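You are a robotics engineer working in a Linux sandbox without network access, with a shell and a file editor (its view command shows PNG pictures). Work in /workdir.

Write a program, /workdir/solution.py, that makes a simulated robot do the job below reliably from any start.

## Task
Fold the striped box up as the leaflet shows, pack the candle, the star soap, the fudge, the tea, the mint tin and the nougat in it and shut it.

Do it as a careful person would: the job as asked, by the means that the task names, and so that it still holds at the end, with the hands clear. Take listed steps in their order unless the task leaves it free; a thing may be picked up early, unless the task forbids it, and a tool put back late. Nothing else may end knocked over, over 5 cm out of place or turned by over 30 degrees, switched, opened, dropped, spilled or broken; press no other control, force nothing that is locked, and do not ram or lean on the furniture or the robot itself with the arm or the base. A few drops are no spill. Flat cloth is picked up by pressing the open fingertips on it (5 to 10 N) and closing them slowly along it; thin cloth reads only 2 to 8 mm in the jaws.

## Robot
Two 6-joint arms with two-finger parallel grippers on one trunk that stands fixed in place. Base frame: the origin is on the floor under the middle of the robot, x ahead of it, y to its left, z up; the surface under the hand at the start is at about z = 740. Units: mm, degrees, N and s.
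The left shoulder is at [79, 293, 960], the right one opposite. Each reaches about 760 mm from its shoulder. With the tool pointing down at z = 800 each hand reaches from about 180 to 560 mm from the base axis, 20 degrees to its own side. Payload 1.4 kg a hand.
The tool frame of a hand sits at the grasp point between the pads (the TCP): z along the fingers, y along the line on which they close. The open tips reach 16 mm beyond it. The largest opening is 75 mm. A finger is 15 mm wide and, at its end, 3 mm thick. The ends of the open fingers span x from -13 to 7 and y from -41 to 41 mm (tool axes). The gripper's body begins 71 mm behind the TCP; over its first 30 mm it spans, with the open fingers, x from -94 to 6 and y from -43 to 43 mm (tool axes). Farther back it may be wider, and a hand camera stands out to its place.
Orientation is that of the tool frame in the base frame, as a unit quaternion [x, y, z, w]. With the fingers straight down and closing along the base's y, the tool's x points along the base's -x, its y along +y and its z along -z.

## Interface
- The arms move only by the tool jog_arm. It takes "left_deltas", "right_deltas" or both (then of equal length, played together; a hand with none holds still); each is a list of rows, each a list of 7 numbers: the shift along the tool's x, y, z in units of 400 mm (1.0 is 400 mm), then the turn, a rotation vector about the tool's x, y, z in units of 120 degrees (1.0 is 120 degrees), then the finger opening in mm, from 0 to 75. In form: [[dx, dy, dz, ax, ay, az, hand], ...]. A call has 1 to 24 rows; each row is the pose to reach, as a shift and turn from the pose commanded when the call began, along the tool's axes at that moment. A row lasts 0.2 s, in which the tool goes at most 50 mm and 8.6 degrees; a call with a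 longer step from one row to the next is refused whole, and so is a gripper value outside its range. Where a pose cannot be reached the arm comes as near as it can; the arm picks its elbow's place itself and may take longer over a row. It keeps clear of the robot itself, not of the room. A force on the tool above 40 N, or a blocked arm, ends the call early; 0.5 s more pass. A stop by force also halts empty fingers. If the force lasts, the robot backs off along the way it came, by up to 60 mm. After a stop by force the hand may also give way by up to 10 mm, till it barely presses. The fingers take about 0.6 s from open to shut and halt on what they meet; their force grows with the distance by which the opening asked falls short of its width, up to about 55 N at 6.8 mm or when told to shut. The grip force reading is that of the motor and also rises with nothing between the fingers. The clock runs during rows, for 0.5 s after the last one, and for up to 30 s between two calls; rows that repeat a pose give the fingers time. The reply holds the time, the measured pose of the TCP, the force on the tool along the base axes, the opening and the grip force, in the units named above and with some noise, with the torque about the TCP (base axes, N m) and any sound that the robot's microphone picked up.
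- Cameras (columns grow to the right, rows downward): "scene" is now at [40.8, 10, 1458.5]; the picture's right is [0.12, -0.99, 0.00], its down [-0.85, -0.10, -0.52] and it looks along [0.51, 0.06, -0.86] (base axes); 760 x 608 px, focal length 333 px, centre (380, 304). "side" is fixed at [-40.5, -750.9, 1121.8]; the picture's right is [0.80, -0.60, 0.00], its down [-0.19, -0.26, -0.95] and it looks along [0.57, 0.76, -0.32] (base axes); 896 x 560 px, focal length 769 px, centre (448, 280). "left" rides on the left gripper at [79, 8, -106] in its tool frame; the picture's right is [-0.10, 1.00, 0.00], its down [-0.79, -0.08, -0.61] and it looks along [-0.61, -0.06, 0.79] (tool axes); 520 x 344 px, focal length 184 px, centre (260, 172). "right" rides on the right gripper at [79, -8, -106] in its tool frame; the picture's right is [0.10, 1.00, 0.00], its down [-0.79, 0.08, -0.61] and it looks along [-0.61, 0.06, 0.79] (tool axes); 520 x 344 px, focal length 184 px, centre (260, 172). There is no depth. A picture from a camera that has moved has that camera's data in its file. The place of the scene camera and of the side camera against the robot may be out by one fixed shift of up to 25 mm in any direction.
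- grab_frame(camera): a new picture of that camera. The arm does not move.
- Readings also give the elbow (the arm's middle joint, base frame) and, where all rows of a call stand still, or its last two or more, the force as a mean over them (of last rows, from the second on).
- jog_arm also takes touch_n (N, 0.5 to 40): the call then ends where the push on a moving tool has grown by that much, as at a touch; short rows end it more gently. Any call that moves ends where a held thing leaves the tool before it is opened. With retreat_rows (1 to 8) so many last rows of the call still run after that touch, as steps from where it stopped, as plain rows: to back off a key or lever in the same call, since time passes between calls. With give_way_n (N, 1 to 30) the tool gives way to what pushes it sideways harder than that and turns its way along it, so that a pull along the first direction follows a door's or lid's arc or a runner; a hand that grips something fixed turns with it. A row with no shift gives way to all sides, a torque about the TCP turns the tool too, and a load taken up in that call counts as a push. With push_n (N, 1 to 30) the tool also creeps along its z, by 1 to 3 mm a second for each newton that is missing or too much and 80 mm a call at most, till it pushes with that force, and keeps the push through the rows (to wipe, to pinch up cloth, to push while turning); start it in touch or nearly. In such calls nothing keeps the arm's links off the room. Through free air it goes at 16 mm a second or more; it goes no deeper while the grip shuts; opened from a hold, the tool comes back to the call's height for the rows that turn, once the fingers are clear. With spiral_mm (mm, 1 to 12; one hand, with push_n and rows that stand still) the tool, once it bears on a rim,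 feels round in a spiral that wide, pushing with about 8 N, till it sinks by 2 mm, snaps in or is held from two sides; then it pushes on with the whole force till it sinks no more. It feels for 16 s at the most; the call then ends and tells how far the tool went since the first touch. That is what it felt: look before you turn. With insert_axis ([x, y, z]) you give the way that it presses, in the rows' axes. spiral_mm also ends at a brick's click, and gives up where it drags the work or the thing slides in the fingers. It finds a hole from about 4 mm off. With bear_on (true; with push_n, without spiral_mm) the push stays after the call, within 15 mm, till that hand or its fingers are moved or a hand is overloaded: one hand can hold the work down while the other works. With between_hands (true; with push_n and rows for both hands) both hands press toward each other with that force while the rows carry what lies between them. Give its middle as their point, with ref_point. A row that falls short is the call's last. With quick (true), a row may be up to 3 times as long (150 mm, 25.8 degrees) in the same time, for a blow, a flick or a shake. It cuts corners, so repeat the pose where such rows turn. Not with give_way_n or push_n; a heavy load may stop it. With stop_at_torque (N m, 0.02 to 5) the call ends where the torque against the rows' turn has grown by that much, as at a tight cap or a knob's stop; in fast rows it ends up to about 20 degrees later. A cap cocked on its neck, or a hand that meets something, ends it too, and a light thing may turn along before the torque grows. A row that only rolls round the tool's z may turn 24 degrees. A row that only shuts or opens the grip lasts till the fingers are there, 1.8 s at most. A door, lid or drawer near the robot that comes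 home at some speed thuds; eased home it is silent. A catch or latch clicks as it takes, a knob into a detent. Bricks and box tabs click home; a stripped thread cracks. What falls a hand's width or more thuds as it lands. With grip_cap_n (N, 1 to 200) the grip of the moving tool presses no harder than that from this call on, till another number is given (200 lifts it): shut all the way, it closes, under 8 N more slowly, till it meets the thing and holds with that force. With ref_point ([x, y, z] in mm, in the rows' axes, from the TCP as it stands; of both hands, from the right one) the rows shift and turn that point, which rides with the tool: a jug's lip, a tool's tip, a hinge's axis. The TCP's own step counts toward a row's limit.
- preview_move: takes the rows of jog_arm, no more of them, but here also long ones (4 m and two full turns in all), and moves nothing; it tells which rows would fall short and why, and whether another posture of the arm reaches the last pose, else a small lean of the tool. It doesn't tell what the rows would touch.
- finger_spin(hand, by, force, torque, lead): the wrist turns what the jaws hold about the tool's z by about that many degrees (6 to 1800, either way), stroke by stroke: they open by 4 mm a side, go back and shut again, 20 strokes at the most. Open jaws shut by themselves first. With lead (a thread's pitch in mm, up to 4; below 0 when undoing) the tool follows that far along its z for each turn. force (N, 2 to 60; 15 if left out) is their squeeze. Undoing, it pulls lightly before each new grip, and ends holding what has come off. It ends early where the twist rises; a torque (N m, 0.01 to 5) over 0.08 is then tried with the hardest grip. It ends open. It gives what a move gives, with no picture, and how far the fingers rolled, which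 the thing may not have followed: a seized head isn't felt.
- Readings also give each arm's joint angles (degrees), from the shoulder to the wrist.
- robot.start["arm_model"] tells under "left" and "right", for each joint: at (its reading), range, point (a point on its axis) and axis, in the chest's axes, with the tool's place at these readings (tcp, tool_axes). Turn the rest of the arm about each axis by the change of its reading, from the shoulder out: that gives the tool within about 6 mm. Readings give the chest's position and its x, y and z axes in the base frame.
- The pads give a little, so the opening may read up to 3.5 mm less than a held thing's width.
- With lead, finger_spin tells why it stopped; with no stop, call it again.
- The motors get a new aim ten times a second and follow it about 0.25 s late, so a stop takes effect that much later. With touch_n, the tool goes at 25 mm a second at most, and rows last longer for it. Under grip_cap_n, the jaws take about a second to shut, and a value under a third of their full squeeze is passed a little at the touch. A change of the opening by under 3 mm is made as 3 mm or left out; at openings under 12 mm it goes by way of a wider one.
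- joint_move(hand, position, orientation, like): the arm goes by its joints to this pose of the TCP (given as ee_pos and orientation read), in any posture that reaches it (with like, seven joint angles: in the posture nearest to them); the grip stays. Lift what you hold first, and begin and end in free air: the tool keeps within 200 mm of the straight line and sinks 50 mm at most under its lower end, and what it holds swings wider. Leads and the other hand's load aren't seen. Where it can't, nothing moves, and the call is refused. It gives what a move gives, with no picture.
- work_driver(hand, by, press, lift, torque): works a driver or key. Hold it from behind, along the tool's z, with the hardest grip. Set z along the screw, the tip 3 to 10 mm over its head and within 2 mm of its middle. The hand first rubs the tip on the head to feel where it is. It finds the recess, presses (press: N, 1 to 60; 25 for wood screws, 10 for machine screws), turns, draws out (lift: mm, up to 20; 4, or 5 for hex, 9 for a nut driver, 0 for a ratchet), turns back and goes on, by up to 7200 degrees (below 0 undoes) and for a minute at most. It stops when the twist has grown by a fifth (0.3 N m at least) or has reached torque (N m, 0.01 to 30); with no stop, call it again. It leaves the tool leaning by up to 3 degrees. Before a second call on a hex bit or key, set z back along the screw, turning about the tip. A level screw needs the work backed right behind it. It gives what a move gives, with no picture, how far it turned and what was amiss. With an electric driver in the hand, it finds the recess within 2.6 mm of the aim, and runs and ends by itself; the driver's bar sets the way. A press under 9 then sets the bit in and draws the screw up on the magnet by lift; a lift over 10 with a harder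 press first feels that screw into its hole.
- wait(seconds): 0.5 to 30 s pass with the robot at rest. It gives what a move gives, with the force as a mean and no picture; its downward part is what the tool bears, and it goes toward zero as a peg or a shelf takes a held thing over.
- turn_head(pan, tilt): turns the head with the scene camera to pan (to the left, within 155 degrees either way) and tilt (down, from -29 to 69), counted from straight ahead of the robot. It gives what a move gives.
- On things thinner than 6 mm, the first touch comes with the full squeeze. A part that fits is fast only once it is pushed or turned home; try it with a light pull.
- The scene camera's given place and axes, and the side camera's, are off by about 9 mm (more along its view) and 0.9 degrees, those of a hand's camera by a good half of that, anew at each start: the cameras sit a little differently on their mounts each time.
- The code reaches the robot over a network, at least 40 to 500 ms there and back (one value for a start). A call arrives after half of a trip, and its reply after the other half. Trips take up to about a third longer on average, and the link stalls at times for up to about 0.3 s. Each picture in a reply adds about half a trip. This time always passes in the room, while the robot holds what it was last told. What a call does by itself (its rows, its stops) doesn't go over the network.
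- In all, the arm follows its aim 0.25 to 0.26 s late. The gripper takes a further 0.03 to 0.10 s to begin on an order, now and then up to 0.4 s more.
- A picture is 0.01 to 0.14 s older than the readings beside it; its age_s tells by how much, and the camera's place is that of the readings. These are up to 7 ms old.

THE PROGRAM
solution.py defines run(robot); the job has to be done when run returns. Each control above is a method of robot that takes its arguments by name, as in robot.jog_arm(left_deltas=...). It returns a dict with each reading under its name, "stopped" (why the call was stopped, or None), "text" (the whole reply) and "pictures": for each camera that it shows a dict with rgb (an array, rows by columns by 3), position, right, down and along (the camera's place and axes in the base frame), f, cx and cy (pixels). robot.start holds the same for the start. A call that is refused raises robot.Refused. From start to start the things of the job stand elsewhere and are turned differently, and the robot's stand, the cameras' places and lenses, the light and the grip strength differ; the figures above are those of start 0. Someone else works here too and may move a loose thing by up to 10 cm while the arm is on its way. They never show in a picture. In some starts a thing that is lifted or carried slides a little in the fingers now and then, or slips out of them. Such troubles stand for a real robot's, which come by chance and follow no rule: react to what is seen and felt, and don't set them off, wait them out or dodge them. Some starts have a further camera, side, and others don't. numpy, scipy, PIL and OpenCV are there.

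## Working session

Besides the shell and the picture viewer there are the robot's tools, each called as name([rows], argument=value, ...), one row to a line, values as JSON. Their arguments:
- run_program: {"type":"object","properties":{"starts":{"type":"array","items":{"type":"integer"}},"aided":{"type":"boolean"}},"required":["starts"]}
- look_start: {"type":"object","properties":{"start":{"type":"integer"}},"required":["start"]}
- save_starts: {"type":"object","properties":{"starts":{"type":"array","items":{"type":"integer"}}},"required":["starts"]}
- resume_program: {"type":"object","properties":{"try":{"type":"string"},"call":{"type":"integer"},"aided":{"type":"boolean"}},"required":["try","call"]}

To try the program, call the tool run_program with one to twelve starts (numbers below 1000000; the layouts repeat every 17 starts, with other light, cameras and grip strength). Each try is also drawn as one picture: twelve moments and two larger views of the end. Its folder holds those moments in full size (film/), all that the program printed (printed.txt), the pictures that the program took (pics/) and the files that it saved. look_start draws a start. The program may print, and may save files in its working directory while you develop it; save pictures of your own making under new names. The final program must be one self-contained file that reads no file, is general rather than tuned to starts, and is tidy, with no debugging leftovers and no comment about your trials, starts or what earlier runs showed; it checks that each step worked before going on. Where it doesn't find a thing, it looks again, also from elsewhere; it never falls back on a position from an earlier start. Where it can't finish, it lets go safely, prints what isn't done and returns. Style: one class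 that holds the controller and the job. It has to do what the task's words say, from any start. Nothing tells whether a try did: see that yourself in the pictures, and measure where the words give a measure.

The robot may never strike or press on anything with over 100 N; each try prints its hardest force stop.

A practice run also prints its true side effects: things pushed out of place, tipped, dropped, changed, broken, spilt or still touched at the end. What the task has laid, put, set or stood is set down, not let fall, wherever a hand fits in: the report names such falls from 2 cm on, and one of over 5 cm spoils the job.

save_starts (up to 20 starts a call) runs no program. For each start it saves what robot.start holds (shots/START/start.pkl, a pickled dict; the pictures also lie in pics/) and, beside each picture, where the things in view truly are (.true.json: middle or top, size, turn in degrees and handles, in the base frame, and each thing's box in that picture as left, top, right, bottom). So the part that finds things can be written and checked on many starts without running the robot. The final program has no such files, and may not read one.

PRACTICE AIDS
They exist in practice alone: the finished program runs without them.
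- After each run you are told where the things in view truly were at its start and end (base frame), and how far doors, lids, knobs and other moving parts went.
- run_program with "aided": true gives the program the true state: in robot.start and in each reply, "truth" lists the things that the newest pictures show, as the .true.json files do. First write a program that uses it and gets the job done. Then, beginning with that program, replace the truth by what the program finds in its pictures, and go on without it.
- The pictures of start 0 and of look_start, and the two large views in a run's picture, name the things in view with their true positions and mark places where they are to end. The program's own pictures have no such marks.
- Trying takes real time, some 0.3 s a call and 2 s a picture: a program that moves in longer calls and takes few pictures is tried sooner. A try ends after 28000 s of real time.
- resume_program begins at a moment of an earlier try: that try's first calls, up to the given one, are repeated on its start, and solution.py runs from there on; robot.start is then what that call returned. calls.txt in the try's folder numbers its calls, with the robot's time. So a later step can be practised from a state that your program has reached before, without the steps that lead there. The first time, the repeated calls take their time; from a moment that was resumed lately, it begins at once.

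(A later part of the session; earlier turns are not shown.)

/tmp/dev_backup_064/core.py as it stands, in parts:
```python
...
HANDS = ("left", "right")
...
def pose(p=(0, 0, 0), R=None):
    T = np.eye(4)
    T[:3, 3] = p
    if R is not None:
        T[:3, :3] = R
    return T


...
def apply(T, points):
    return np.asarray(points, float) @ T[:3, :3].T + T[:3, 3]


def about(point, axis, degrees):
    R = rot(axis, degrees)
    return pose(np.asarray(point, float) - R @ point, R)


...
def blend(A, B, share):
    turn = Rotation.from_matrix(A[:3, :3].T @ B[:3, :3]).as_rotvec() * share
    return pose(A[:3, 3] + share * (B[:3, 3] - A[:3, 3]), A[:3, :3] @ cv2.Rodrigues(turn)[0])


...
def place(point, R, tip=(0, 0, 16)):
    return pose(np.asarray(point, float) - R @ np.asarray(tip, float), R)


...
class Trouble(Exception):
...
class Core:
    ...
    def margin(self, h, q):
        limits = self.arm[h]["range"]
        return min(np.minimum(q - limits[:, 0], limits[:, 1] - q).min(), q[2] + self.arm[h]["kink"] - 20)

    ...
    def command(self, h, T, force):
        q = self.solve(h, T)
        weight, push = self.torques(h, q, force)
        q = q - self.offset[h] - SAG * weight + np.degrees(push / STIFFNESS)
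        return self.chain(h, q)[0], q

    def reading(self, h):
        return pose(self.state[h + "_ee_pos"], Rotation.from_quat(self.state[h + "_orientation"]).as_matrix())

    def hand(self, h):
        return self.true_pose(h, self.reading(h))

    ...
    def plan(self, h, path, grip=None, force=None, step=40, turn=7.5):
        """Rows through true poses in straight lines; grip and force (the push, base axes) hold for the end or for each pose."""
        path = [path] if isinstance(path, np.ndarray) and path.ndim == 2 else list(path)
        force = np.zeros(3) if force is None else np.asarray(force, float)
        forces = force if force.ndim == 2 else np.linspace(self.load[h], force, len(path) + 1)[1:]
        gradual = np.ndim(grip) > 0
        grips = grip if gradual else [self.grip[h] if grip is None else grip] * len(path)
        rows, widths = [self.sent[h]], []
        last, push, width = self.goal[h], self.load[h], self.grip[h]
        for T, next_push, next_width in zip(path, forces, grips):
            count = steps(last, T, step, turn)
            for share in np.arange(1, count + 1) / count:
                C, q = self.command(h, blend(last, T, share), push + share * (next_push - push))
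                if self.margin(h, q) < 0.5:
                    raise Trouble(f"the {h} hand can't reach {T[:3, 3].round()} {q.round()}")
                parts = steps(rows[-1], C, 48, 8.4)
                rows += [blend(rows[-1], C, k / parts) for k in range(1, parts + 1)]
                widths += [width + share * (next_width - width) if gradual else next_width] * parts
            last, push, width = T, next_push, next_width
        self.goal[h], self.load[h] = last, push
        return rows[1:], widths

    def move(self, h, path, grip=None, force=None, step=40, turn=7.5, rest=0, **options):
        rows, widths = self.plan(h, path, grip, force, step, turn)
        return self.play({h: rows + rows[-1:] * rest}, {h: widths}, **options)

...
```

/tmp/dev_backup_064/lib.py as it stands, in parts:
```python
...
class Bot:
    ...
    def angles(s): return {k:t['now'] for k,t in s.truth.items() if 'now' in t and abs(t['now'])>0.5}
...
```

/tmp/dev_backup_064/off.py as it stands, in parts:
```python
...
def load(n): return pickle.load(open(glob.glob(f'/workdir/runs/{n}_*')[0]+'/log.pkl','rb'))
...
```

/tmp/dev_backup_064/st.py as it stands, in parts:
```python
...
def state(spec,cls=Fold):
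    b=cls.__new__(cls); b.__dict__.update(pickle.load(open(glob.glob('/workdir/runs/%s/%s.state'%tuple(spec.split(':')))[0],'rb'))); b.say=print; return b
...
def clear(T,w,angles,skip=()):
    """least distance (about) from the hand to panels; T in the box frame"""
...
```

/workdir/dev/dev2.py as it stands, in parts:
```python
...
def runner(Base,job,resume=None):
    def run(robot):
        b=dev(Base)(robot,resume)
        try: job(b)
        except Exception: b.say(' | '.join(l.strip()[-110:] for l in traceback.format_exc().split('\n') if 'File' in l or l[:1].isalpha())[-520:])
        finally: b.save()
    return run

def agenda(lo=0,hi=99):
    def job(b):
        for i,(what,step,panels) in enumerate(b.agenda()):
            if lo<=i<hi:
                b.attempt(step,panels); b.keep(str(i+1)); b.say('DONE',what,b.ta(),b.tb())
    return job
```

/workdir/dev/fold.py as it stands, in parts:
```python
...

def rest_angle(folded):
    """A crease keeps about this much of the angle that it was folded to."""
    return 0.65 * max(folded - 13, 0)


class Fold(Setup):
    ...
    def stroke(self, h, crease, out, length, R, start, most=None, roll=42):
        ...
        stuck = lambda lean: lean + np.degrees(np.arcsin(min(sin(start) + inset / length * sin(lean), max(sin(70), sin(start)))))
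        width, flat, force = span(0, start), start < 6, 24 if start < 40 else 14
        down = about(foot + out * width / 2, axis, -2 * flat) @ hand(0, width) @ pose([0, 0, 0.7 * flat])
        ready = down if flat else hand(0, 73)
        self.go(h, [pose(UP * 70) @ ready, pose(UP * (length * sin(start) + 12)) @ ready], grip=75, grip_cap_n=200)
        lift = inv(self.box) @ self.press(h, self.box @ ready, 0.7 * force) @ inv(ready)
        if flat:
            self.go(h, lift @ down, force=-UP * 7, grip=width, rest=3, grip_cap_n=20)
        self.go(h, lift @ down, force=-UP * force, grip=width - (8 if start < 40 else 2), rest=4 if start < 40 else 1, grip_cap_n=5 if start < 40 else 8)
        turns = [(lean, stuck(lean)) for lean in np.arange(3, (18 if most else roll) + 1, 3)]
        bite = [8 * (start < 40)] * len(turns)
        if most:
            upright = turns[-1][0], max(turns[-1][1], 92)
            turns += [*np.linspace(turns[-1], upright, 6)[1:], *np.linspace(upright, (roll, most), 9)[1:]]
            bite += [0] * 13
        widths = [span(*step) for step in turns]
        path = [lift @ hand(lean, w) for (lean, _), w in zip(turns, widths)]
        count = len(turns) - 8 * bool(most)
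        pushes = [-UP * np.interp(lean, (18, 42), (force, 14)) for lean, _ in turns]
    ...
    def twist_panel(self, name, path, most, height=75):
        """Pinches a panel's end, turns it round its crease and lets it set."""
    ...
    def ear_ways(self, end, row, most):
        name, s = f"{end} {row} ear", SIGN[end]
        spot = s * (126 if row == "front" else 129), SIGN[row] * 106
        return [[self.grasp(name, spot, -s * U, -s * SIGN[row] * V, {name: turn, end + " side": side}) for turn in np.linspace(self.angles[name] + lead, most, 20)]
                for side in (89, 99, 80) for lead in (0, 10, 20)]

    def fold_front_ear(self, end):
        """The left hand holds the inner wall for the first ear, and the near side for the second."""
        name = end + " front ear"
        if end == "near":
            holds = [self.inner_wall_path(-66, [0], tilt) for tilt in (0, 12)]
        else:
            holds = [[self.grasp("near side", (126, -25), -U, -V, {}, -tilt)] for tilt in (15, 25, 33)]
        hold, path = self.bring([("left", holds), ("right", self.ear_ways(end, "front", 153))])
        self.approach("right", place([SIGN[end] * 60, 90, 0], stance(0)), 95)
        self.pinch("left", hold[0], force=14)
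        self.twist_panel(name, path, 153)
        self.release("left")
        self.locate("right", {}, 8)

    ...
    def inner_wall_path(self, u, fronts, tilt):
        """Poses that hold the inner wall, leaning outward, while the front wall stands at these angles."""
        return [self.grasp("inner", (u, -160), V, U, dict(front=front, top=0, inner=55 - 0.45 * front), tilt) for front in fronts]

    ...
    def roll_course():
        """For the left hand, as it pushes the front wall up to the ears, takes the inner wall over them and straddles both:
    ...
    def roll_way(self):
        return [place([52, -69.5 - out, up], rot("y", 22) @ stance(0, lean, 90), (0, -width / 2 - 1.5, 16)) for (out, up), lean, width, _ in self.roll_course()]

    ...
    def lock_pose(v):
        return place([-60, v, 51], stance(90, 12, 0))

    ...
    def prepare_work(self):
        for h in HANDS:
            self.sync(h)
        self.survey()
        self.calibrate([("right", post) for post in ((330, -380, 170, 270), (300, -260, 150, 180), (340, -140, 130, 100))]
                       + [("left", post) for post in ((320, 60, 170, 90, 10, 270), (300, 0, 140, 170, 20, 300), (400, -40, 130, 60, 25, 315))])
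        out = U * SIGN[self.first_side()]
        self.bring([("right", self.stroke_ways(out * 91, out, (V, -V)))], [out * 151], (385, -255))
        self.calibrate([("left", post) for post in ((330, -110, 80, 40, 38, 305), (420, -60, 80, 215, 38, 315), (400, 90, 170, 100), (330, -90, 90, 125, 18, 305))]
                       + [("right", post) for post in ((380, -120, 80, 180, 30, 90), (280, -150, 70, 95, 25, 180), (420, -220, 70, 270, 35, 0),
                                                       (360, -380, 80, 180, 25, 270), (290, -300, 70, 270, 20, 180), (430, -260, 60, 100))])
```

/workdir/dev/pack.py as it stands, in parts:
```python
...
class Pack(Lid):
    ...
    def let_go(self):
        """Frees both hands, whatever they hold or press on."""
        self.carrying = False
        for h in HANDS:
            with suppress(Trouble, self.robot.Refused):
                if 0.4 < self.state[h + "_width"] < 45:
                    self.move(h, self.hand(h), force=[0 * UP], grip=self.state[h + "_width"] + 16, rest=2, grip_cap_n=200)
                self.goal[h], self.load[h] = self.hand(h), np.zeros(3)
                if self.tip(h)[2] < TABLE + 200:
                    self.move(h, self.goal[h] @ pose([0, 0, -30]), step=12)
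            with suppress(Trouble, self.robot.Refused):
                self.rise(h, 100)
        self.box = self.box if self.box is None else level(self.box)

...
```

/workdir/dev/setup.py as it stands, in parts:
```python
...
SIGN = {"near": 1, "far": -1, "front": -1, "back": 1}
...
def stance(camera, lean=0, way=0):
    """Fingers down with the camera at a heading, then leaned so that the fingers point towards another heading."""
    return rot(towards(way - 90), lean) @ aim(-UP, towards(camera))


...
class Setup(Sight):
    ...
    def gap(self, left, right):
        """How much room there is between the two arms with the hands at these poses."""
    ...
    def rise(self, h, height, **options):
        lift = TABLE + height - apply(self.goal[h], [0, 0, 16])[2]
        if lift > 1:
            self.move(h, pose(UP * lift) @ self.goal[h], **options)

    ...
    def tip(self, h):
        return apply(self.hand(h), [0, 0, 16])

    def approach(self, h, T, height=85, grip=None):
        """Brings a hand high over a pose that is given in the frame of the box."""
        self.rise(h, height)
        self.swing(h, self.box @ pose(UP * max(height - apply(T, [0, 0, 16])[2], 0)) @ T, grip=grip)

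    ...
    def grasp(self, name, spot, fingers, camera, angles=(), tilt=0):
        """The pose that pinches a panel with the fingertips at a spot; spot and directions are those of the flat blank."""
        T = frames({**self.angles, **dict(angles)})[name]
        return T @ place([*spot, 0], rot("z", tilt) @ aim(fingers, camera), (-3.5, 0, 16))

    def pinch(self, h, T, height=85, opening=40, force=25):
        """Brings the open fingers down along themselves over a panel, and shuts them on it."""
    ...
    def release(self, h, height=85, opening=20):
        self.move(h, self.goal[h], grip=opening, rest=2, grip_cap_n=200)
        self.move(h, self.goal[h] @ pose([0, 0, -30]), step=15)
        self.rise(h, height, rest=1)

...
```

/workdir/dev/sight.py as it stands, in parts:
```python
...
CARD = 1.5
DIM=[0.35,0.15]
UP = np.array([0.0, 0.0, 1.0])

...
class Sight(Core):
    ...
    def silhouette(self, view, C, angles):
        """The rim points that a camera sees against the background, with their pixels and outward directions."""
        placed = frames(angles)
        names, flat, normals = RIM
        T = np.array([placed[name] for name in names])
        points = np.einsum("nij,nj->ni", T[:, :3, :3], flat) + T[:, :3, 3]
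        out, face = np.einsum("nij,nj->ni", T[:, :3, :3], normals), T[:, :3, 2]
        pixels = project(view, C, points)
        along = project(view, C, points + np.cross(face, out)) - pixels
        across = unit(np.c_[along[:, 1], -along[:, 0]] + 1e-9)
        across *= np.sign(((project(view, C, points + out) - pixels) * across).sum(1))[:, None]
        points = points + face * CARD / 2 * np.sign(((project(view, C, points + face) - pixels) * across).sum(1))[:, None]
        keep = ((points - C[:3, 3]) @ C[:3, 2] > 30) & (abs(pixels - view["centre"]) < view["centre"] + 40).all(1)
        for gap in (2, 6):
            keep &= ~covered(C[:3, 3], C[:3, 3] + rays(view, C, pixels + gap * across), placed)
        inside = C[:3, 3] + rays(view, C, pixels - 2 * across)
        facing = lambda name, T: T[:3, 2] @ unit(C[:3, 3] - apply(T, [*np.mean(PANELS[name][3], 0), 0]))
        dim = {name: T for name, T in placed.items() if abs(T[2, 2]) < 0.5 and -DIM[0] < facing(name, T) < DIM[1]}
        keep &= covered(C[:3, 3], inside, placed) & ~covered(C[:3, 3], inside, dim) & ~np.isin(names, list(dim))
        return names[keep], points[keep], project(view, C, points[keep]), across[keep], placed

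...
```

```bash
cd /workdir/dev && python - <<'EOF_PY'
p='sight.py'; s=open(p).read()
s=s.replace("DIM=[0.35,0.15]\n","").replace('''if abs(T[2, 2]) < 0.5 and -DIM[0] < facing(name, T) < DIM[1]}''','''if view["camera"] in HANDS and abs(T[2, 2]) < 0.5 and -0.35 < facing(name, T) < 0.15}''')
s=s.replace('''"""The rim points that a camera sees against the background, with their pixels and outward directions."""''','''"""The rim points that a camera sees against the background, with their pixels and outward directions.

        Walls that a hand's camera sees at a glance are left out: they take on the table's colour."""''')
open(p,'w').write(s)

p='core.py'; s=open(p).read()
s=s.replace('''                C, q = self.command(h, blend(last, T, share), push + share * (next_push - push))
                if self.margin(h, q) < 0.5:
                    raise Trouble(f"the {h} hand can't reach {T[:3, 3].round()} {q.round()}")
''','''                C = self.within_reach(h, blend(last, T, share), push + share * (next_push - push))
''')
s=s.replace('''    def reading(self, h):''','''    def within_reach(self, h, T, force):
        """The command for a true pose; at the edge of its reach the hand turns about its fingertips as little as need be."""
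        for turn in range(0, 31, 2):
            for axis in np.r_[np.eye(3), -np.eye(3)]:
                C, q = self.command(h, about(apply(T, [0, 0, 16]), axis, turn) @ T, force)
                if self.margin(h, q) > 0.5:
                    return C
        raise Trouble(f"the {h} hand can't reach {T[:3, 3].round()}")

    def reading(self, h):''')
open(p,'w').write(s)

p='fold.py'; s=open(p).read()
s=s.replace('''        self.approach("right", place([SIGN[end] * 60, 90, 0], stance(0)), 95)
        self.pinch("left", hold[0], force=14)
        self.twist_panel(name, path, 153)
        self.release("left")
''','''        aside = place([SIGN[end] * 50, 90, 0], stance(0))
        self.approach("right", aside, 95)
        self.pinch("left", hold[0], force=14)
        self.twist_panel(name, path, 153)
        self.approach("right", aside, 95)
        self.release("left")
''')
s=s.replace("grip=width - (8 if start < 40 else 2)","grip=width - (BITE if start < 40 else 2)").replace("bite = [8 * (start < 40)]","bite = [BITE * (start < 40)]")
s=s.replace("def rest_angle","BITE = 16\n\n\ndef rest_angle")
open(p,'w').write(s)

p='pack.py'; s=open(p).read()
s=s.replace('''        for h in HANDS:
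            with suppress(Trouble, self.robot.Refused):
                if 0.4''','''        for h in sorted(HANDS, key=lambda h: -self.tip(h)[2]):
            with suppress(Trouble, self.robot.Refused):
                if 0.4''').replace('''                self.rise(h, 100)
''','''                self.rise(h, 90)
            with suppress(Trouble, self.robot.Refused):
                if self.gap(*map(self.hand, HANDS)) < 40:
                    self.move(h, pose([0, 60 if h == "left" else -60, 20]) @ self.goal[h])
''')
open(p,'w').write(s)
EOF_PY
cat > /workdir/solution.py <<'EOF_S'
import sys; sys.path.insert(0,'/workdir/dev')
from dev2 import *
from pack import *
run=runner(Pack,agenda(2),'066_start10:2')
EOF_S
python lint.py
```

```text
setup top undefined x
setup top undefined y
setup top undefined z
pack unused attempt
pack unused agenda
```

resume_program(try="066_start10", call=109, aided=true)

```text
start 10: the program ran to its end; ended at 738 s after 285 calls; force stops 2, the hardest at 40 N; side effects: none; picture: runs/067_start10/film.png
truly, at the start (base frame, mm): striped box middle [390.0, -81.0, 741.0], turned -157.0 degrees; candle middle [294.0, 249.0, 760.0], turned 37.0 degrees; striped box inside top [391.0, -82.0, 742.0], turned -157.0 degrees; star soap middle [352.0, 289.0, 758.0], turned 24.0 degrees; fudge middle [338.0, 182.0, 760.0], turned 120.0 degrees; tea middle [396.0, 220.0, 760.0], turned 39.0 degrees; mint tin middle [381.0, 115.0, 760.0], turned 21.0 degrees; nougat middle [440.0, 153.0, 760.0], turned 127.0 degrees; striped box right front ear middle [245.0, -38.0, 741.0], turned to -0.0 degrees (shut 90.0, open 0.0); striped box front wall middle [352.0, 7.0, 741.0], turned to -0.1 degrees (shut 90.0,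 open 0.0); striped box wall top middle [341.0, 33.0, 741.0], turned to 0.0 degrees (shut 90.0, open 0.0); striped box inner wall middle [330.0, 59.0, 741.0], turned to 0.0 degrees (shut 90.0, open 0.0); striped box right side middle [283.0, -127.0, 741.0], turned to -0.0 degrees (shut 90.0, open 0.0); treats board middle [367.0, 201.0, 746.0], turned 33.0 degrees; striped box left front ear middle [459.0, 54.0, 741.0], turned to -0.0 degrees (shut 90.0, open 0.0); striped box right back ear middle [321.0, -214.0, 741.0], turned to -0.0 degrees (shut 90.0, open 0.0)
truly, at the end (base frame, mm): striped box middle [321.0, 257.0, 770.0], turned 173.0 degrees; candle middle [293.0, 248.0, 759.0], turned 37.0 degrees; striped box inside top [321.0, 256.0, 771.0], turned 173.0 degrees; star soap middle [352.0, 289.0, 758.0], turned 24.0 degrees; fudge middle [337.0, 181.0, 758.0], turned 120.0 degrees; tea middle [396.0, 219.0, 759.0], turned 39.0 degrees; mint tin middle [381.0, 115.0, 758.0], turned 21.0 degrees; nougat middle [439.0, 153.0, 758.0], turned 127.0 degrees; striped box inner wall middle [330.0, 337.0, 827.0], turned to 73.5 degrees (shut 90.0, open 0.0); striped box wall top middle [333.0, 359.0, 813.0], turned to 28.8 degrees (shut 90.0, open 0.0); striped box right front ear middle [266.0, 334.0, 797.0], turned to 85.4 degrees (shut 90.0, open 0.0); striped box right side middle [229.0, 269.0, 796.0], turned to 86.8 degrees (shut 90.0, open 0.0); striped box front wall middle [331.0, 343.0, 790.0], turned to 51.2 degrees (shut 90.0, open 0.0); striped box left front ear middle [393.0, 319.0, 799.0], turned to 84.9 degrees (shut 90.0, open 0.0); striped box left side middle [414.0, 246.0, 797.0], turned to 83.8 degrees (shut 90.0, open 0.0); striped box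 right back ear middle [213.0, 175.0, 795.0], turned to -7.7 degrees (shut 90.0, open 0.0)
truly, parts that move: striped box right front ear turns from 90 (shut) to 0 (open) degrees: -0 at the start, -22.8 to 152.2 on the way, 85.4 at the end; striped box front wall turns from 90 (shut) to 0 (open) degrees: -0.1 at the start, -1 to 90.5 on the way, 51.2 at the end; striped box wall top turns from 90 (shut) to 0 (open) degrees: 0 at the start, -0.7 to 55.4 on the way, 28.8 at the end; striped box inner wall turns from 90 (shut) to 0 (open) degrees: 0 at the start, -0.1 to 127.2 on the way, 73.5 at the end; striped box right side turns from 90 (shut) to 0 (open) degrees: -0 at the start, -0 to 150.7 on the way, 86.8 at the end; striped box left front ear turns from 90 (shut) to 0 (open) degrees: -0 at the start, -8.8 to 153.1 on the way, 84.9 at the end; striped box right back ear turns from 90 (shut) to 0 (open) degrees: -0 at the start, -23.2 to 0.5 on the way, -7.7 at the end; striped box right lid wing turns from 90 (shut) to 0 (open) degrees: -0 at the start, -0 to 0.3 on the way, 0.3 at the end
```

```bash
cd /workdir; dev/L 067 190 | grep -v -E "pinched|see right (0.9|1.0)"; dev/M 067 4 0.5 -8:
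```

```text
067_start10
109 263s bring [371.5 -231.6 740. ] -157.4 [368. -232. 740.] 195.0 38.4879
126 291s stroke -1 None tip [95.4 -0.5 18.3] e [-3.7 -0.5 -6.5] F [5. 1. 5.] w 47.3 0.1 ns=8 fs=64 [388 -170 0 y-178 t0]
136 305s stroke 8 None tip [94.5 -0.8 17.5] e [-3.5 -0.8 -7.1] F [4. 1. 6.] w 44.4 0.1 ns=12 fs=64 [400 -170 0 y-179 t0]
146 319s stroke 12 None tip [95.9 -0.2 19. ] e [-1.1 -0.2 -5. ] F [6. 1. 7.] w 45.4 6.3 ns=44 fs=64 [415 -170 0 y-180 t0]
156 334s stroke 12 None tip [94.8 -0.3 18.3] e [-2. -0.3 -5.2] F [5. 0. 8.] w 46.8 5.7 ns=54 fs=64 [429 -169 0 y180 t0]
166 348s stroke 20 None tip [93.6 0.1 18. ] e [-0.3 0.1 -4.5] F [6. 1. 7.] w 45.4 5.0 ns=60 fs=64 [443 -170 0 y179 t0]
176 362s stroke 26 None tip [86.9 -2.1 15.5] e [-3.4 -2.1 -5.6] F [13. 4. 16.] w 43.7 6.9 ns=68 fs=64 [464 -170 0 y178 t0]
181 369s TROUBLE the right hand can't reach [345. -171. 856.] ns=28 fs=64 [464 -170 0 y178 t0]
184 374s see scene 0.99 219 [0.2 -1. 0.2] 0.3 ns 30>26~1(28)
194 391s # ['stopped in row 4 (right hand): the force on the tool passed its limit at 40 N (the readings are from after the stop); the commanded pose is now the 
207 408s # ['stopped in row 9 (right hand): the force on the tool passed its limit at 40 N (the readings are from after the stop); the commanded pose is now the 
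213 414s see right 0.88 105 [-51.4 -11.3 0. ] -3.5 ns 70>65~1(66)
213 414s DONE raise the near side ns=66 fs=61 [516 -166 0 y175 t0]
213 414s bring [492.3 -231.9 740. ] 174.0 [432. -232. 740.] 195.0 0.0
229 443s see right 0.70 26 [-1.5 0.8 0.1] 0.5 ns 65>65~5(64)
239 455s pushed over tip [64.7 1.4 19.3] e [4. 1.4 -0.2] F [3. -1. 7.] w 0.0 39.1 nfe=-23 ns=151 nbe=-23 fs=61 [456 -167 0 y-179 t0]
255 477s pushed over tip [-65.2 -0.4 20.9] e [-0.5 -0.4 0. ] F [-3. 0. 3.] w 0.0 44.3 nfe=-8 ns=86 ffe=-9 nbe=-8 fbe=-9 fs=145 [456 -167 0 y-179 t0]
261 484s DONE set the sides upright nfe=-8 ns=86 nbe=-8 fs=83 [455 -167 0 y-179 t0]
270 498s stroke 2 None tip [39.6 -129.5 15. ] e [-0.4 3. -6.9] F [-1. -2. 11.] w 45.1 0.1 nfe=-8 inner=12 ns=86 nbe=-8 fs=83 [456 -178 0 y-179 t0]
279 512s stroke 12 None tip [39.9 -129.3 17.2] e [-0.1 1.2 -3.9] F [0. -4. 10.] w 49.4 3.8 nfe=-8 top=9 inner=48 ns=86 nbe=-8 fs=83 [458 -187 0 y-178 t0]
283 516s see right 0.89 89 [0.4 11.4 0.4] 0.5 inner 24>20~2(20)
288 525s stroke 20 None tip [40.9 -120.3 12.6] e [0.9 6.9 -7.3] F [-1. 1. 13.] w 38.9 0.1 nfe=-8 top=11 ns=86 nbe=-8 fs=83 [457 -187 0 y-178 t0]
292 530s DONE bend the inner wall nfe=-8 inner=44 ns=86 nbe=-8 fs=83 [457 -187 0 y-178 t0]
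302 563s twisted near front ear tip [76.3 -36.9 36. ] e [0.7 -1.2 -0. ] F [-2. -2. 1.] w 1.4 24.3 nfe=152 top=2 inner=53 nbe=-8 fs=83 [457 -188 0 y-179 t0]
312 576s DONE fold the near front ear nfe=84 inner=44 nbe=-8 fs=83 [458 -189 0 y-179 t0]
319 602s # ['the right forearm leant on something, up to 16 N']
320 605s # ['the right forearm leant on something, up to 12 N']
321 610s # ['the right forearm leant on something, up to 18 N']
322 616s # ['the right forearm leant on something, up to 17 N']
322 616s twisted far front ear tip [-73.9 -29. 39.7] e [-1.5 0.5 3.7] F [6. 3. 2.] w 1.2 25.1 nfe=84 inner=44 ffe=153 nbe=-8 [459 -192 0 y-180 t0]
323 619s # ['the right forearm leant on something, up to 18 N']
324 621s # ['the right forearm leant on something, up to 16 N']
325 622s # ['the right forearm leant on something, up to 15 N']
327 624s tight swing right -3.6 5.3
332 630s DONE fold the far front ear nfe=84 inner=44 ns=86 ffe=85 nbe=-8 fs=84 [457 -193 0 y-179 t0]
332 630s bring [440.2 -257.4 740. ] -179.8 [392. -240. 740.] 195.0 30.7566
350 675s lifted tip [0.7 -91.3 84.8] e [-2.6 -1.8 -0.9] F [2. -5. -3.] w 1.7 14.1 nfe=86 front=64 inner=29 ns=84 ffe=85 nbe=-8 fs=83 [421 -177 0 y-180 t0]
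370 700s # ['stopped in row 1 (left hand): the held thing left the tool; the commanded pose is now the measured one']
374 704s squeezed tip [50.5 -67.3 24.9] e [-1.1 2.9 0.4] F [-2. 4. 1.] w 5.8 12.6 top=53 inner=126 nbe=-8 fs=83 [421 -177 0 y-180 t0]
378 710s # ['the right forearm leant on something, up to 31 N']
379 711s # ['right hand out of reach, approached as far as the arm can: row 1 (row 1: the arm would meet the other arm; short by 15.0 mm and 0.0 degrees)', 'the 
380 712s # ['the right forearm leant on something, up to 27 N']
381 713s # ['the right forearm leant on something, up to 24 N']
381 713s TROUBLE right hand out of reach, approached as far as the arm can: row 1 (row 1: the arm would meet the other arm; short by 15.0 mm and 0.0 degrees) top=55 inner=124
382 714s # ['the right forearm leant on something, up to 17 N']
390 725s see scene 0.06 21 [84.5 -130.5 -0.1] 5.0 front 45>6~11(89) inner 60>60~25(112)
390 725s TROUBLE the box wasn't found top=42 inner=112 nbe=-8 [324 245 156 y-175 t38]
392 732s see scene 0.08 22 [-130.1 -124.2 -0. ] 12.9 front 45>53~12(51) inner 60>58~25(74)
392 732s TROUBLE the box wasn't found nfe=85 front=51 top=29 inner=74 ffe=85 nbe=-8 fs=84 [321 257 29 y173 t0]
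394 738s see scene 0.00 0 [-0. 0. -0.] 0.0 front 45>45~25(51) inner 60>60~25(74)
394 738s TROUBLE the box wasn't found nfe=85 front=51 top=29 inner=74 ffe=85 nbe=-8 fs=84 [321 257 29 y173 t0]
394 738s | dev2 44, in run | dev2 53, in job | pack 144, in attempt 
8
```

View /workdir/v/m.png

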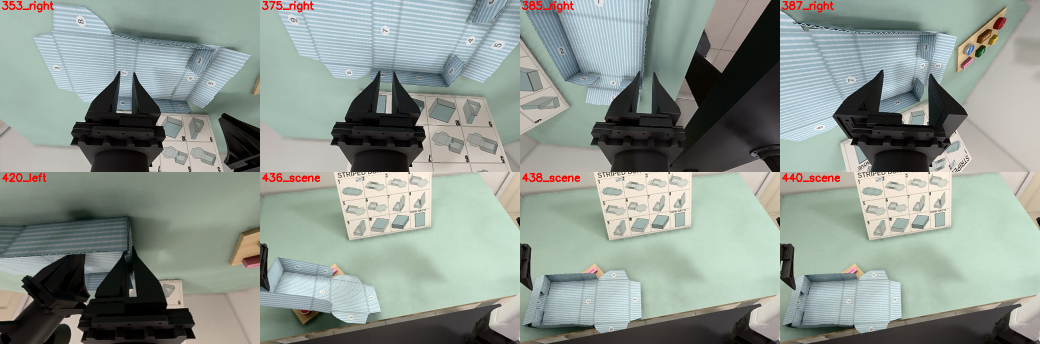

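```bash
cd /workdir/dev && cat > /tmp/g1.py <<'EOF_PY'
import sys,glob,pickle; sys.path.insert(0,'/workdir/dev')
from pack import *
np.set_printoptions(precision=1,suppress=True,linewidth=200)
for d,ns in (('067_start10',list(range(318,328))+list(range(376,383))),('066_start12',list(range(268,279))),('048_start12',range(403,412))):
    log,extra=pickle.load(open(f'/workdir/runs/{d}/log.pkl','rb')); b=Pack.__new__(Pack); b.__dict__.update(extra); r=[]
    for e in log:
        if e['n'] in ns: b.state=e['state']; r.append((e['n'],round(b.gap(b.hand('left'),b.hand('right')))))
    print(d,r)
from st import *
b=state('066_start12:4',Pack); b.clear[:]=999
def table(L,R):
    for x in range(460,319,-20):
        row=[]
        for y in range(-100,-261,-20):
            B=pose([x,y,TABLE],rot('z',180)); l=[p for p in L if b.way('left',[p],B)]; r=[p for p in R if b.way('right',[p],B)]
            row.append(max([round(min(b.gap(B@P,B@Q) for P in p[::-4] for Q in q[::-5]+q[:1])) for p in l[:3] for q in r[:2]] or ['.']))
        print(x,*(str(v).rjust(4) for v in row))
print('far ear'); table([[b.grasp("near side", (126, -25), -U, -V, {}, -t)] for t in (15,25,33)], b.ear_ways('far','front',153))
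print('near ear'); b.angles['inner']=48; table([b.inner_wall_path(-66, [0], t) for t in (0, 12)], b.ear_ways('near','front',153))
print('lock'); table([b.roll_way()[-1:]],[[b.lock_pose(-67),pose(UP*39)@b.lock_pose(-67)]])
print('roll'); table([b.inner_wall_path(0, np.linspace(0, 68, 13), t)+b.roll_way() for t in (0, 12, 22)],[[place([u, 15, CARD], stance(0, 32, 270))] for u in (40, 0)])
EOF_PY
python /tmp/g1.py
```

```text
067_start10 [(318, 12), (319, -2), (320, -2), (321, -3), (322, -3), (323, -3), (324, -3), (325, 7), (326, 11), (327, 10), (376, 37), (377, 26), (378, -5), (379, -7), (380, -7), (381, -5), (382, 1)]
066_start12 [(268, 1), (269, -1), (270, 0), (271, 0), (272, 10), (273, 16), (274, 14), (275, 0), (276, -8), (277, -8), (278, -8)]
048_start12 [(403, -2), (404, -2), (405, -1), (406, -1), (407, -1), (408, 1), (409, 20), (410, 22), (411, 78)]
far ear
460    .    .  -21  -20  -19  -18  -21  -20    .
440  -22  -21  -20  -19  -18   -6   -2    1    4
420  -21  -20  -20    2    6    9    8    9    9
400  -13    7    8   10   10   11   12   10   10
380    8    9   10   10   11   12   12   11   10
360   12   12   12   11   11   12   13   11   12
340   15   16   16   17   17   17   18   13   12
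320   38   10   11   12   12   13   13   14   12
near ear
460    1  -16  -16  -17  -18  -18  -19  -19    .
440    0    0    0    0  -18  -18  -19  -19  -20
420    0    0   -1   -1   -1   -1    0  -19  -20
400    0   -1   -1   -1   -1   -1   -1   -1    0
380   -1   -1   -1   -1   -2   -2   -2   -1   -1
360   -1   -1   -2   -2   -2   -2   -2   -2   -2
340   -1   -2   -2   -2   -3   -3   -3   -2   -2
320    2    1    0    0   -1   -1   -2   -2   -3
lock
460    .    .    .    .    .    .    .    .    .
440    .    .    .    .    .    .    .    .    .
420    .    .    .    .    .    .    .    .    .
400    .    .    .    .    .    .  -25    .    .
380    .    .    .    .  -13  -12  -11    .    .
360    .    .   -3   -2   -1    0    1    2    .
340    .    .    .    .    .    .    .    .    .
320    .    .    .    .    .    .    .    .    .
roll
460   54   54   55    .    .    .    .    .    .
440   53   53   54   55    .    .    .    .    .
420   52   52   53   55   54    .    .    .    .
400   51   52   53   54   55   52    .    .    .
380   51   51   52   54   55   53    .    .    .
360   50   51   52   54   56   55   53    .    .
340    .    .    .    .    .    .    .    .    .
320    .    .    .    .    .    .    .    .    .
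```

```bash
cd /workdir; for r in 044 045 047; do echo "== $r"; sed -n '5,$p' runs/${r}_start12/solution.py | cut -c1-200; done; for r in 043 044 045 046 047 048; do dev/L $r 200 | grep -v -E "follow|KEEP|see |pinched|lifted" | cut -c1-170 | head -14; done
```

```text
== 044
    b.box=level(pose([0,12,0])@b.box)
    b.goal['left']=b.hand('left')
    b.move('left',b.goal['left'],grip=0,rest=5,grip_cap_n=20); b.rep('squeezed','left')
    b.move('left',b.goal['left'],grip=13,rest=3,grip_cap_n=200)
    v=apply(b.here('left'),[0,0,16])[1]
    T=place([58,v,22],rot('y',24)@stance(0))
    b.go('left',T,step=8,rest=2); b.rep('slid','left')
    b.go('left',T,grip=0,rest=4,grip_cap_n=10); b.rep('squeezed','left')
    b.let_up('right',90)
    v=apply(inv(b.box),b.tip('left'))[1]
    P=place([-60,v+1,56],stance(90,12,0))
    b.say(b.reachable('right',b.box@P))
    b.approach('right',P,90,grip=0)
    b.go('right',pose(UP*5)@P,rest=2); b.look('right'); b.keep('h')
    for f in (5,10,15,20,25,30):
        b.go('right',P,force=-UP*f,rest=3); b.look('right'); b.rep(f'press {f}')
    b.go('right',pose(UP*15)@P,rest=2)
    b.release('left',90,30); b.look('right'); b.rep('released')
run=runner(Fold,job,'043_start12:g')
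== 045
    path=[place([52, -69.5 - out, up], rot("y", 22) @ stance(0, lean, 90), (0, -width / 2 - 1.5, 16)) for (out, up), lean, width, _ in b.roll_course()]
    b.roll_inner_wall(path); b.rep('right')
    b.goal['left']=b.hand('left')
    b.move('left',b.goal['left'],grip=0,rest=5,grip_cap_n=10); b.rep('squeezed','left')
    b.let_up('right',90)
    v=apply(inv(b.box),b.tip('left'))[1]
    P=place([-60,v+1,56],stance(90,12,0))
    b.approach('right',P,90,grip=0)
    b.go('right',pose(UP*5)@P,rest=2); b.look('right'); b.keep('h')
    for f in (5,10,15,20,25,30):
        b.go('right',P,force=-UP*f,rest=3); b.look('right'); b.rep(f'press {f}')
    b.let_up('right',120); b.park('right')
    b.release('left',90,50); b.look('left'); b.rep('released')
run=runner(Fold,job,'043_start12:f')
== 047
    P=pose(-UP*5)@b.here('right')
    def rep(tag):
        b.look('right'); t=b.tang(); b.say(tag,apply(inv(b.box),b.tip('right')),b.force('right').round(),'L',b.force('left').round(),b.state['left_width'],b.state['left_grasp_force'],[t[k] for k in('f
    b.go('right',P,force=-UP*15,rest=2); rep('15')
    b.move('left',b.goal['left'],grip=9,rest=3,grip_cap_n=200); rep('opened')
    b.go('right',P,force=-UP*30,rest=2); rep('30')
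    b.go('right',P,force=-UP*38,rest=15); rep('38')
    b.move('left',b.goal['left'],grip=0,rest=5,grip_cap_n=8); rep('sq8')
    b.move('left',b.goal['left'],grip=0,rest=5,grip_cap_n=40); rep('sq40')
    b.move('left',b.goal['left'],grip=14,rest=3,grip_cap_n=200); rep('opened')
    b.move('left',b.goal['left'],grip=0,rest=5,grip_cap_n=8); rep('sq8')
    b.let_up('right',120)
run=runner(Fold,job,'046_start12:h')
043_start12
356 731s bring [392.7 -278.9 740. ] 177.2 [368. -256. 740.] 207.0 74.49
376 777s released tip [14.8 -127.7 107.9] e [0.4 -0.7 -2.1] F [-0. 0. -1.] w 19.4 0.1 front=34 inner=38 nfe=80 ns=83 ffe=81 fs=85 nbe=-26 fbe=-22 [388 -201 0 y180 t0]
391 797s # ['stopped in row 1 (left hand): the held thing left the tool; the commanded pose is now the measured one']
394 800s # ['stopped in row 1 (left hand): the held thing left the tool; the commanded pose is now the measured one']
399 805s squeezed tip [10.7 -76.8 27.2] e [0.7 -5.8 -2. ] F [0. -0. -0.] w 5.4 31.0 top=53 inner=126 fs=85 nbe=-25 fbe=-22 [384 -191 1 y179 t1]
402 808s squeezed tip [10.3 -76.8 27.4] e [0.3 -5.7 -1.8] F [1. -2. 0.] w 5.0 58.7 top=53 inner=127 fs=85 nbe=-25 fbe=-22 [384 -191 1 y179 t1]
044_start12
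398 805s squeezed tip [9.3 -67.8 24.8] e [-0.7 -0.1 0.2] F [1. -0. 1.] w 5.8 19.4 top=53 inner=126 nbe=-25 fbe=-22 [384 -189 0 y179 t0]
400 810s slid tip [56.6 -67.1 22. ] e [-1.4 0.6 -0. ] F [-3. 5. 0.] w 13.0 1.1 top=45 inner=126 nbe=-25 fbe=-22 [347 -185 0 y-176 t0]
401 812s squeezed tip [57.3 -67.3 21.7] e [-0.7 0.4 -0.3] F [-1. 2. 0.] w 5.8 8.7 top=54 inner=126 nbe=-25 fbe=-22 [342 -189 0 y-180 t0]
403 814s True
408 823s press 5 tip [-64.9 -77.9 88.5] e [-4.9 -11.6 32.5] F [1. 1. 1.] w 0.0 40.1 top=54 inner=125 nbe=-25 fbe=-22 [341 -189 0 y-180 t0]
410 825s press 10 tip [-65. -80.3 83.6] e [-5. -14. 27.6] F [-1. 0. 0.] w 0.0 39.8 top=55 inner=125 nbe=-25 fbe=-22 [341 -189 0 y-180 t0]
412 826s press 15 tip [-64.3 -82.8 80.1] e [-4.3 -16.5 24.1] F [3. 2. 0.] w 0.0 39.9 top=55 inner=125 nbe=-25 fbe=-22 [341 -189 0 y-180 t0]
414 828s press 20 tip [-65.8 -86.1 76.5] e [-5.8 -19.8 20.5] F [-1. -1. 1.] w 0.0 40.0 top=55 inner=125 nbe=-25 fbe=-22 [341 -189 0 y-180 t0]
416 830s press 25 tip [-66.8 -88.5 71.3] e [-6.8 -22.2 15.3] F [-1. -1. -0.] w 0.0 39.6 top=55 inner=125 nbe=-25 fbe=-22 [341 -189 0 y-180 t0]
418 832s press 30 tip [-67.4 -91.1 68.5] e [-7.4 -24.8 12.5] F [-1. -0. 0.] w 0.0 40.2 top=55 inner=125 nbe=-25 fbe=-22 [341 -189 0 y-180 t0]
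422 838s # ['left hand out of reach, approached as far as the arm can: row 2 (row 2: the arm would meet the other arm; short by 17.0 mm and 0.0 degrees)']
423 839s | dev2 41, in run | File "solution.py", line 22, in job | setup 121, in release | File "/workdir/d
045_start12
391 797s # ['stopped in row 1 (left hand): the held thing left the tool; the commanded pose is now the measured one']
393 799s | dev2 41, in run | File "solution.py", line 6, in job | fold 182, in roll_inner_wall | File "/wor
046_start12
391 797s # ['stopped in row 1 (left hand): the held thing left the tool; the commanded pose is now the measured one']
392 798s # ['stopped (left hand): the held thing left the tool; the commanded pose is now the measured one']
396 801s right tip [42.1 16.6 0.7] e [2.1 1.6 -2.9] F [1. -1. 17.] w 0.0 39.8 top=38 inner=126 fs=85 nbe=-25 fbe=-22 [388 -201 0 y180 t0]
397 804s squeezed tip [48.4 -68.4 27.2] e [-1.5 -1.3 -0.3] F [-0. 1. 1.] w 5.8 14.3 top=52 inner=126 fs=85 nbe=-25 fbe=-22 [388 -201 0 y180 t0]
404 815s press 5 tip [-61.1 -69.1 56.2] e [-1.1 -1.3 0.2] F [-4. -3. 10.] w 0.0 40.0 top=55 inner=125 nbe=-25 fbe=-22 [388 -201 1 y180 t1]
406 817s press 10 tip [-61. -69.4 54.9] e [-1. -1.6 -1.1] F [-4. -2. 15.] w 0.0 40.1 top=55 inner=125 nbe=-25 fbe=-22 [388 -201 1 y180 t1]
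408 819s press 15 tip [-61.6 -69.2 54.3] e [-1.6 -1.4 -1.7] F [-3. -2. 18.] w 0.0 40.3 top=55 inner=124 nbe=-25 fbe=-22 [388 -201 1 y179 t1]
410 821s press 20 tip [-61.3 -68.8 53.8] e [-1.3 -1. -2.2] F [-3. -2. 21.] w 0.0 40.2 top=55 inner=124 nbe=-25 fbe=-22 [388 -201 1 y179 t1]
412 823s press 25 tip [-60.1 -68.9 52.3] e [-0.1 -1. -3.7] F [-1. -1. 25.] w 0.0 39.9 top=56 inner=124 nbe=-25 fbe=-22 [388 -201 1 y179 t1]
414 824s press 30 tip [-59.2 -68.4 51.3] e [0.8 -0.6 -4.7] F [-0. -1. 28.] w 0.0 39.6 top=56 inner=124 nbe=-25 fbe=-22 [388 -201 1 y179 t1]
421 834s released tip [116.3 316.1 220. ] e [-1.2 -1.8 -4. ] F [-1. 1. 0.] w 0.0 40.4 front=52 top=32 inner=74 nbe=-25 fbe=-22 [376 -192 0 y-179 t0]
047_start12
404 815s 15 [-61.4 -69.3 54.4] [2. 2. 18.] L [-1. 1. -1.] 5.8 12.8 [90.5, 55.0, 124.5, 88.2, 88.2] [388 -201 1 y180 t1]
406 817s opened [-61.2 -68. 53.3] [0. 0. 15.] L [1. -2. -0.] 9.4 0.4 [90.5, 73.4, 102.7, 88.8, 88.8] [388 -201 0 y179 t0]
408 818s 30 [-59.3 -67.8 50.1] [2. 2. 28.] L [1. -2. -1.] 9.4 0.1 [90.5, 73.4, 102.7, 88.8, 88.8] [388 -201 0 y179 t0]
410 823s 38 [-58.2 -66.9 46.8] [1. 1. 30.] L [1. -2. -0.] 9.4 0.5 [90.5, 73.4, 102.6, 88.8, 88.8] [388 -201 0 y179 t0]
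412 825s sq8 [-58.3 -67.7 46.4] [1. 2. 30.] L [2. -4. 1.] 6.1 18.8 [89.8, 87.1, 93.5, 89.1, 89.1] [388 -201 1 y179 t1]
413 828s # ['heard: click, click']
414 828s sq40 [-58.3 -67.7 46.4] [1. 1. 30.] L [-2. 3. 0.] 5.8 33.4 [89.8, 89.1, 91.4, 89.2, 89.2] [388 -201 1 y179 t1]
416 830s opened [-58.2 -67. 46.5] [1. 1. 30.] L [1. -2. -1.] 14.0 0.1 [90.5, 90.2, 89.8, 89.3, 89.3] [388 -201 0 y179 t0]
418 832s sq8 [-58.1 -67.4 46.5] [2. 1. 30.] L [1. -1. -0.] 6.8 4.9 [90.2, 90.9, 89.6, 89.3, 89.3] [387 -201 0 y179 t0]
048_start12
406 820s # ['heard: click, click']
415 833s locked tip [1.9 121.1 127.8] e [1.2 0.4 -2.2] F [-1. -0. -0.] w 74.9 0.1 nbe=-25 fbe=-22 [388 -201 0 y179 t0]
422 860s twisted tip [-74.3 29.8 38.9] e [-1.2 0.6 -0.1] F [1. 0. -0.] w 0.7 58.8 nbe=-25 fbe=152 [390 -200 1 y178 t0]
429 870s far tip [-50.5 61.4 86.7] e [-0.9 0.3 -3.3] F [-1. -0. -1.] w 19.8 0.2 nbe=-25 fbe=84 [389 -201 0 y178 t0]
436 895s twisted tip [75.5 36. 39.9] e [-0.6 0.5 0.9] F [-2. -2. 5.] w 0.7 59.1 nbe=152 fbe=84 [387 -200 1 y180 t1]
443 905s near tip [57.6 62. 89.9] e [-0.2 1.1 -0.1] F [-1. 0. -1.] w 19.8 0.2 nbe=84 fbe=84 [387 -200 0 y180 t0]
```

```bash
cd /workdir/dev && cat > /tmp/g2.py <<'EOF_PY'
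import sys,glob,pickle; sys.path.insert(0,'/workdir/dev')
from pack import *
from st import state
b=state('066_start12:4',Pack); b.clear[:]=999
def table(L,R,xs=range(460,319,-28),ys=range(-100,-261,-32)):
    out=[]
    for x in xs:
        row=[]
        for y in ys:
            B=pose([x,y,TABLE],rot('z',180)); l=[p for p in L if b.way('left',[p],B)]; r=[p for p in R if b.way('right',[p],B)]
            row.append(max([round(min(b.gap(B@P,B@Q) for P in p[-1:]+[pose(UP*0)@p[-1]] for Q in q[::-5]+q[:1])) for p in l[:4] for q in r[:3]] or ['.']))
        out.append(f'{x} '+''.join(str(v).rjust(4) for v in row))
    return out
def side(*ts):
    for r in zip(*ts): print('  |  '.join(r))
roll=lambda u,tilt:[place([u, -69.5 - out, up], rot("y", tilt) @ stance(0, lean, 90), (0, -width / 2 - 1.5, 16)) for (out, up), lean, width, _ in b.roll_course()]
T=stance(0,45,270); print(T@[0,1,0])
lock=lambda u,lean,cam=0:[place([u,-66,52],stance(cam,lean,270),(-5,-11.5,-2)),pose(UP*25)@place([u,-66,52],stance(cam,lean,270),(-5,-11.5,-2))]
if __name__=='__main__':
  for ul,tilt in (45,22),(45,10),(45,0):
    print('left',ul,tilt,' right lean 35/45/55')
    side(*[table([roll(ul,tilt)],[lock(-55,lean)]) for lean in (35,45,55)])
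EOF_PY
python /tmp/g2.py
```

```text
[ 0.  -0.7  0.7]
left 45 22  right lean 35/45/55
460  -21 -20 -20   .   .   .  |  460   -4  -3  -2   .   .   .  |  460   10  10  11   .   .   .
432  -22 -21 -20 -19   .   .  |  432   -5  -4  -3  -1   .   .  |  432    9  10  11  12   .   .
404  -22 -22 -21 -20   .   .  |  404   -5  -5  -4  -2   .   .  |  404    8   9  10  12   .   .
376  -23 -23 -22 -20 -19   .  |  376   -6  -5  -4  -3  -1   .  |  376    8   9  10  11  13   .
348    .   .   .   .   .   .  |  348    .   .   .   .   .   .  |  348    .   .   .   .   .   .
320    .   .   .   .   .   .  |  320    .   .   .   .   .   .  |  320    .   .   .   .   .   .
left 45 10  right lean 35/45/55
460  -12 -12   .   .   .   .  |  460   -4  -3   .   .   .   .  |  460    2   4   .   .   .   .
432  -13 -13   .   .   .   .  |  432   -5  -4   .   .   .   .  |  432    2   3   .   .   .   .
404  -14 -14 -13   .   .   .  |  404   -6  -4   0   .   .   .  |  404    2   3   5   .   .   .
376  -14 -14 -14 -13   .   .  |  376   -6  -4   0   2   .   .  |  376    2   3   5   7   .   .
348  -15 -15 -15 -14   .   .  |  348   -6  -4   0   1   .   .  |  348    2   3   5   6   .   .
320  -16 -16 -15 -15 -13   .  |  320   -5  -3   0   1   2   .  |  320    2   3   5   6   8   .
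left 45 0  right lean 35/45/55
460    .   .   .   .   .   .  |  460    .   .   .   .   .   .  |  460    .   .   .   .   .   .
432  -21   .   .   .   .   .  |  432  -18   .   .   .   .   .  |  432  -17   .   .   .   .   .
404  -23 -26   .   .   .   .  |  404  -18 -17   .   .   .   .  |  404  -17 -15   .   .   .   .
376  -24 -28 -31   .   .   .  |  376  -18 -18 -17   .   .   .  |  376  -17 -15 -13   .   .   .
348  -25 -29 -31   .   .   .  |  348  -18 -19 -18   .   .   .  |  348  -17 -15 -14   .   .   .
320  -26 -29 -31 -34   .   .  |  320  -19 -20 -19 -15   .   .  |  320  -17 -15 -14 -12   .   .
```

```bash
cd /workdir/dev && cat > /tmp/g3.py <<'EOF_PY'
import sys,glob,pickle; sys.path.insert(0,'/workdir/dev')
from pack import *
from st import state, clear
b=state('066_start12:4',Pack); b.clear[:]=999; b.angles['inner']=46
for d,ns in (('067_start10',range(297,308)),('066_start12',range(243,254))):
    log,extra=pickle.load(open(f'/workdir/runs/{d}/log.pkl','rb')); c=Pack.__new__(Pack); c.__dict__.update(extra); r=[]
    for e in log:
        if e['n'] in ns: c.state=e['state']; r.append(round(c.gap(c.hand('left'),c.hand('right'))))
    print(d,r)
holds={}
for u in (-70,-35,0,35,70):
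    for tilt in (-25,-12,0,12,25):
        for inner in (55,40): holds['inner',u,tilt,inner]=b.grasp("inner",(u,-160),V,U,dict(front=0,top=0,inner=inner),tilt)
for v in (-25,10,45):
    for tilt in (15,25,35,45):
        for cam in (-1,1): holds['near',v,tilt,cam]=b.grasp("near side",(126,v),-U,cam*V,{},-tilt)
for end in 'near','far':
    R=b.ear_ways(end,'front',153); res={}
    for k,T in holds.items():
        if k[0]==end: continue
        row=[]
        for x,y in (380,-160),(380,-220),(420,-160),(420,-220),(450,-160),(450,-200):
            B=pose([x,y,TABLE],rot('z',180)); r=b.way('right',R,B)
            row.append(round(min(b.gap(B@T,B@Q) for Q in r[::-3]+r[:1]+[pose(UP*45)@r[0],pose(UP*55)@r[10]])) if r and b.way('left',[[T]],B) else -99)
        res[k]=row
    print(end)
    for k in sorted(res,key=lambda k:-sum(np.clip(res[k],-10,25)))[:7]: print(' ',k,res[k],clear(holds[k],2,b.angles,('inner','near side','top')))
EOF_PY
python /tmp/g3.py
```

```text
067_start10 [214, 39, 32, 32, 65, 104, 65, 65, 74, 82, 84]
066_start12 [28, 24, 24, 3, 3, 3, 112, 102, 70, 69, 78]
near
  ('inner', -70, 0, 40) [31, 30, 31, 30, 31, 31] (25, 'fing far front ear')
  ('inner', 0, -12, 40) [26, 25, 27, 26, 27, 27] (33, 'fing front')
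  ('inner', -35, 0, 40) [20, 19, 21, 20, 21, 20] (37, 'fing front')
  ('inner', -70, 12, 40) [14, 13, 15, 14, 15, 14] (26, 'fing far front ear')
  ('inner', -35, -12, 40) [38, 37, 38, 38, -99, -99] (32, 'fing front')
  ('inner', 0, 0, 40) [11, 10, 12, 11, 12, 12] (37, 'fing front')
  ('inner', 35, -25, 40) [18, 17, 18, 16, -99, -99] (30, 'fing front')
far
  ('inner', 70, 12, 40) [32, 32, 32, 36, 12, 11] (17, 'fing near front ear')
  ('inner', -70, 0, 40) [21, 21, 22, 14, 21, 21] (25, 'fing far front ear')
  ('inner', 35, 25, 40) [27, 27, 27, 29, 9, 8] (25, 'fing front')
  ('inner', 35, 12, 40) [20, 19, 21, 19, 9, 8] (30, 'fing front')
  ('inner', -70, 12, 40) [13, 10, 13, 8, 20, 20] (26, 'fing far front ear')
  ('inner', -35, 0, 40) [14, 12, 14, 7, 19, 17] (37, 'fing front')
  ('inner', 0, 25, 40) [18, 17, 19, 15, 7, 6] (25, 'fing front')
```

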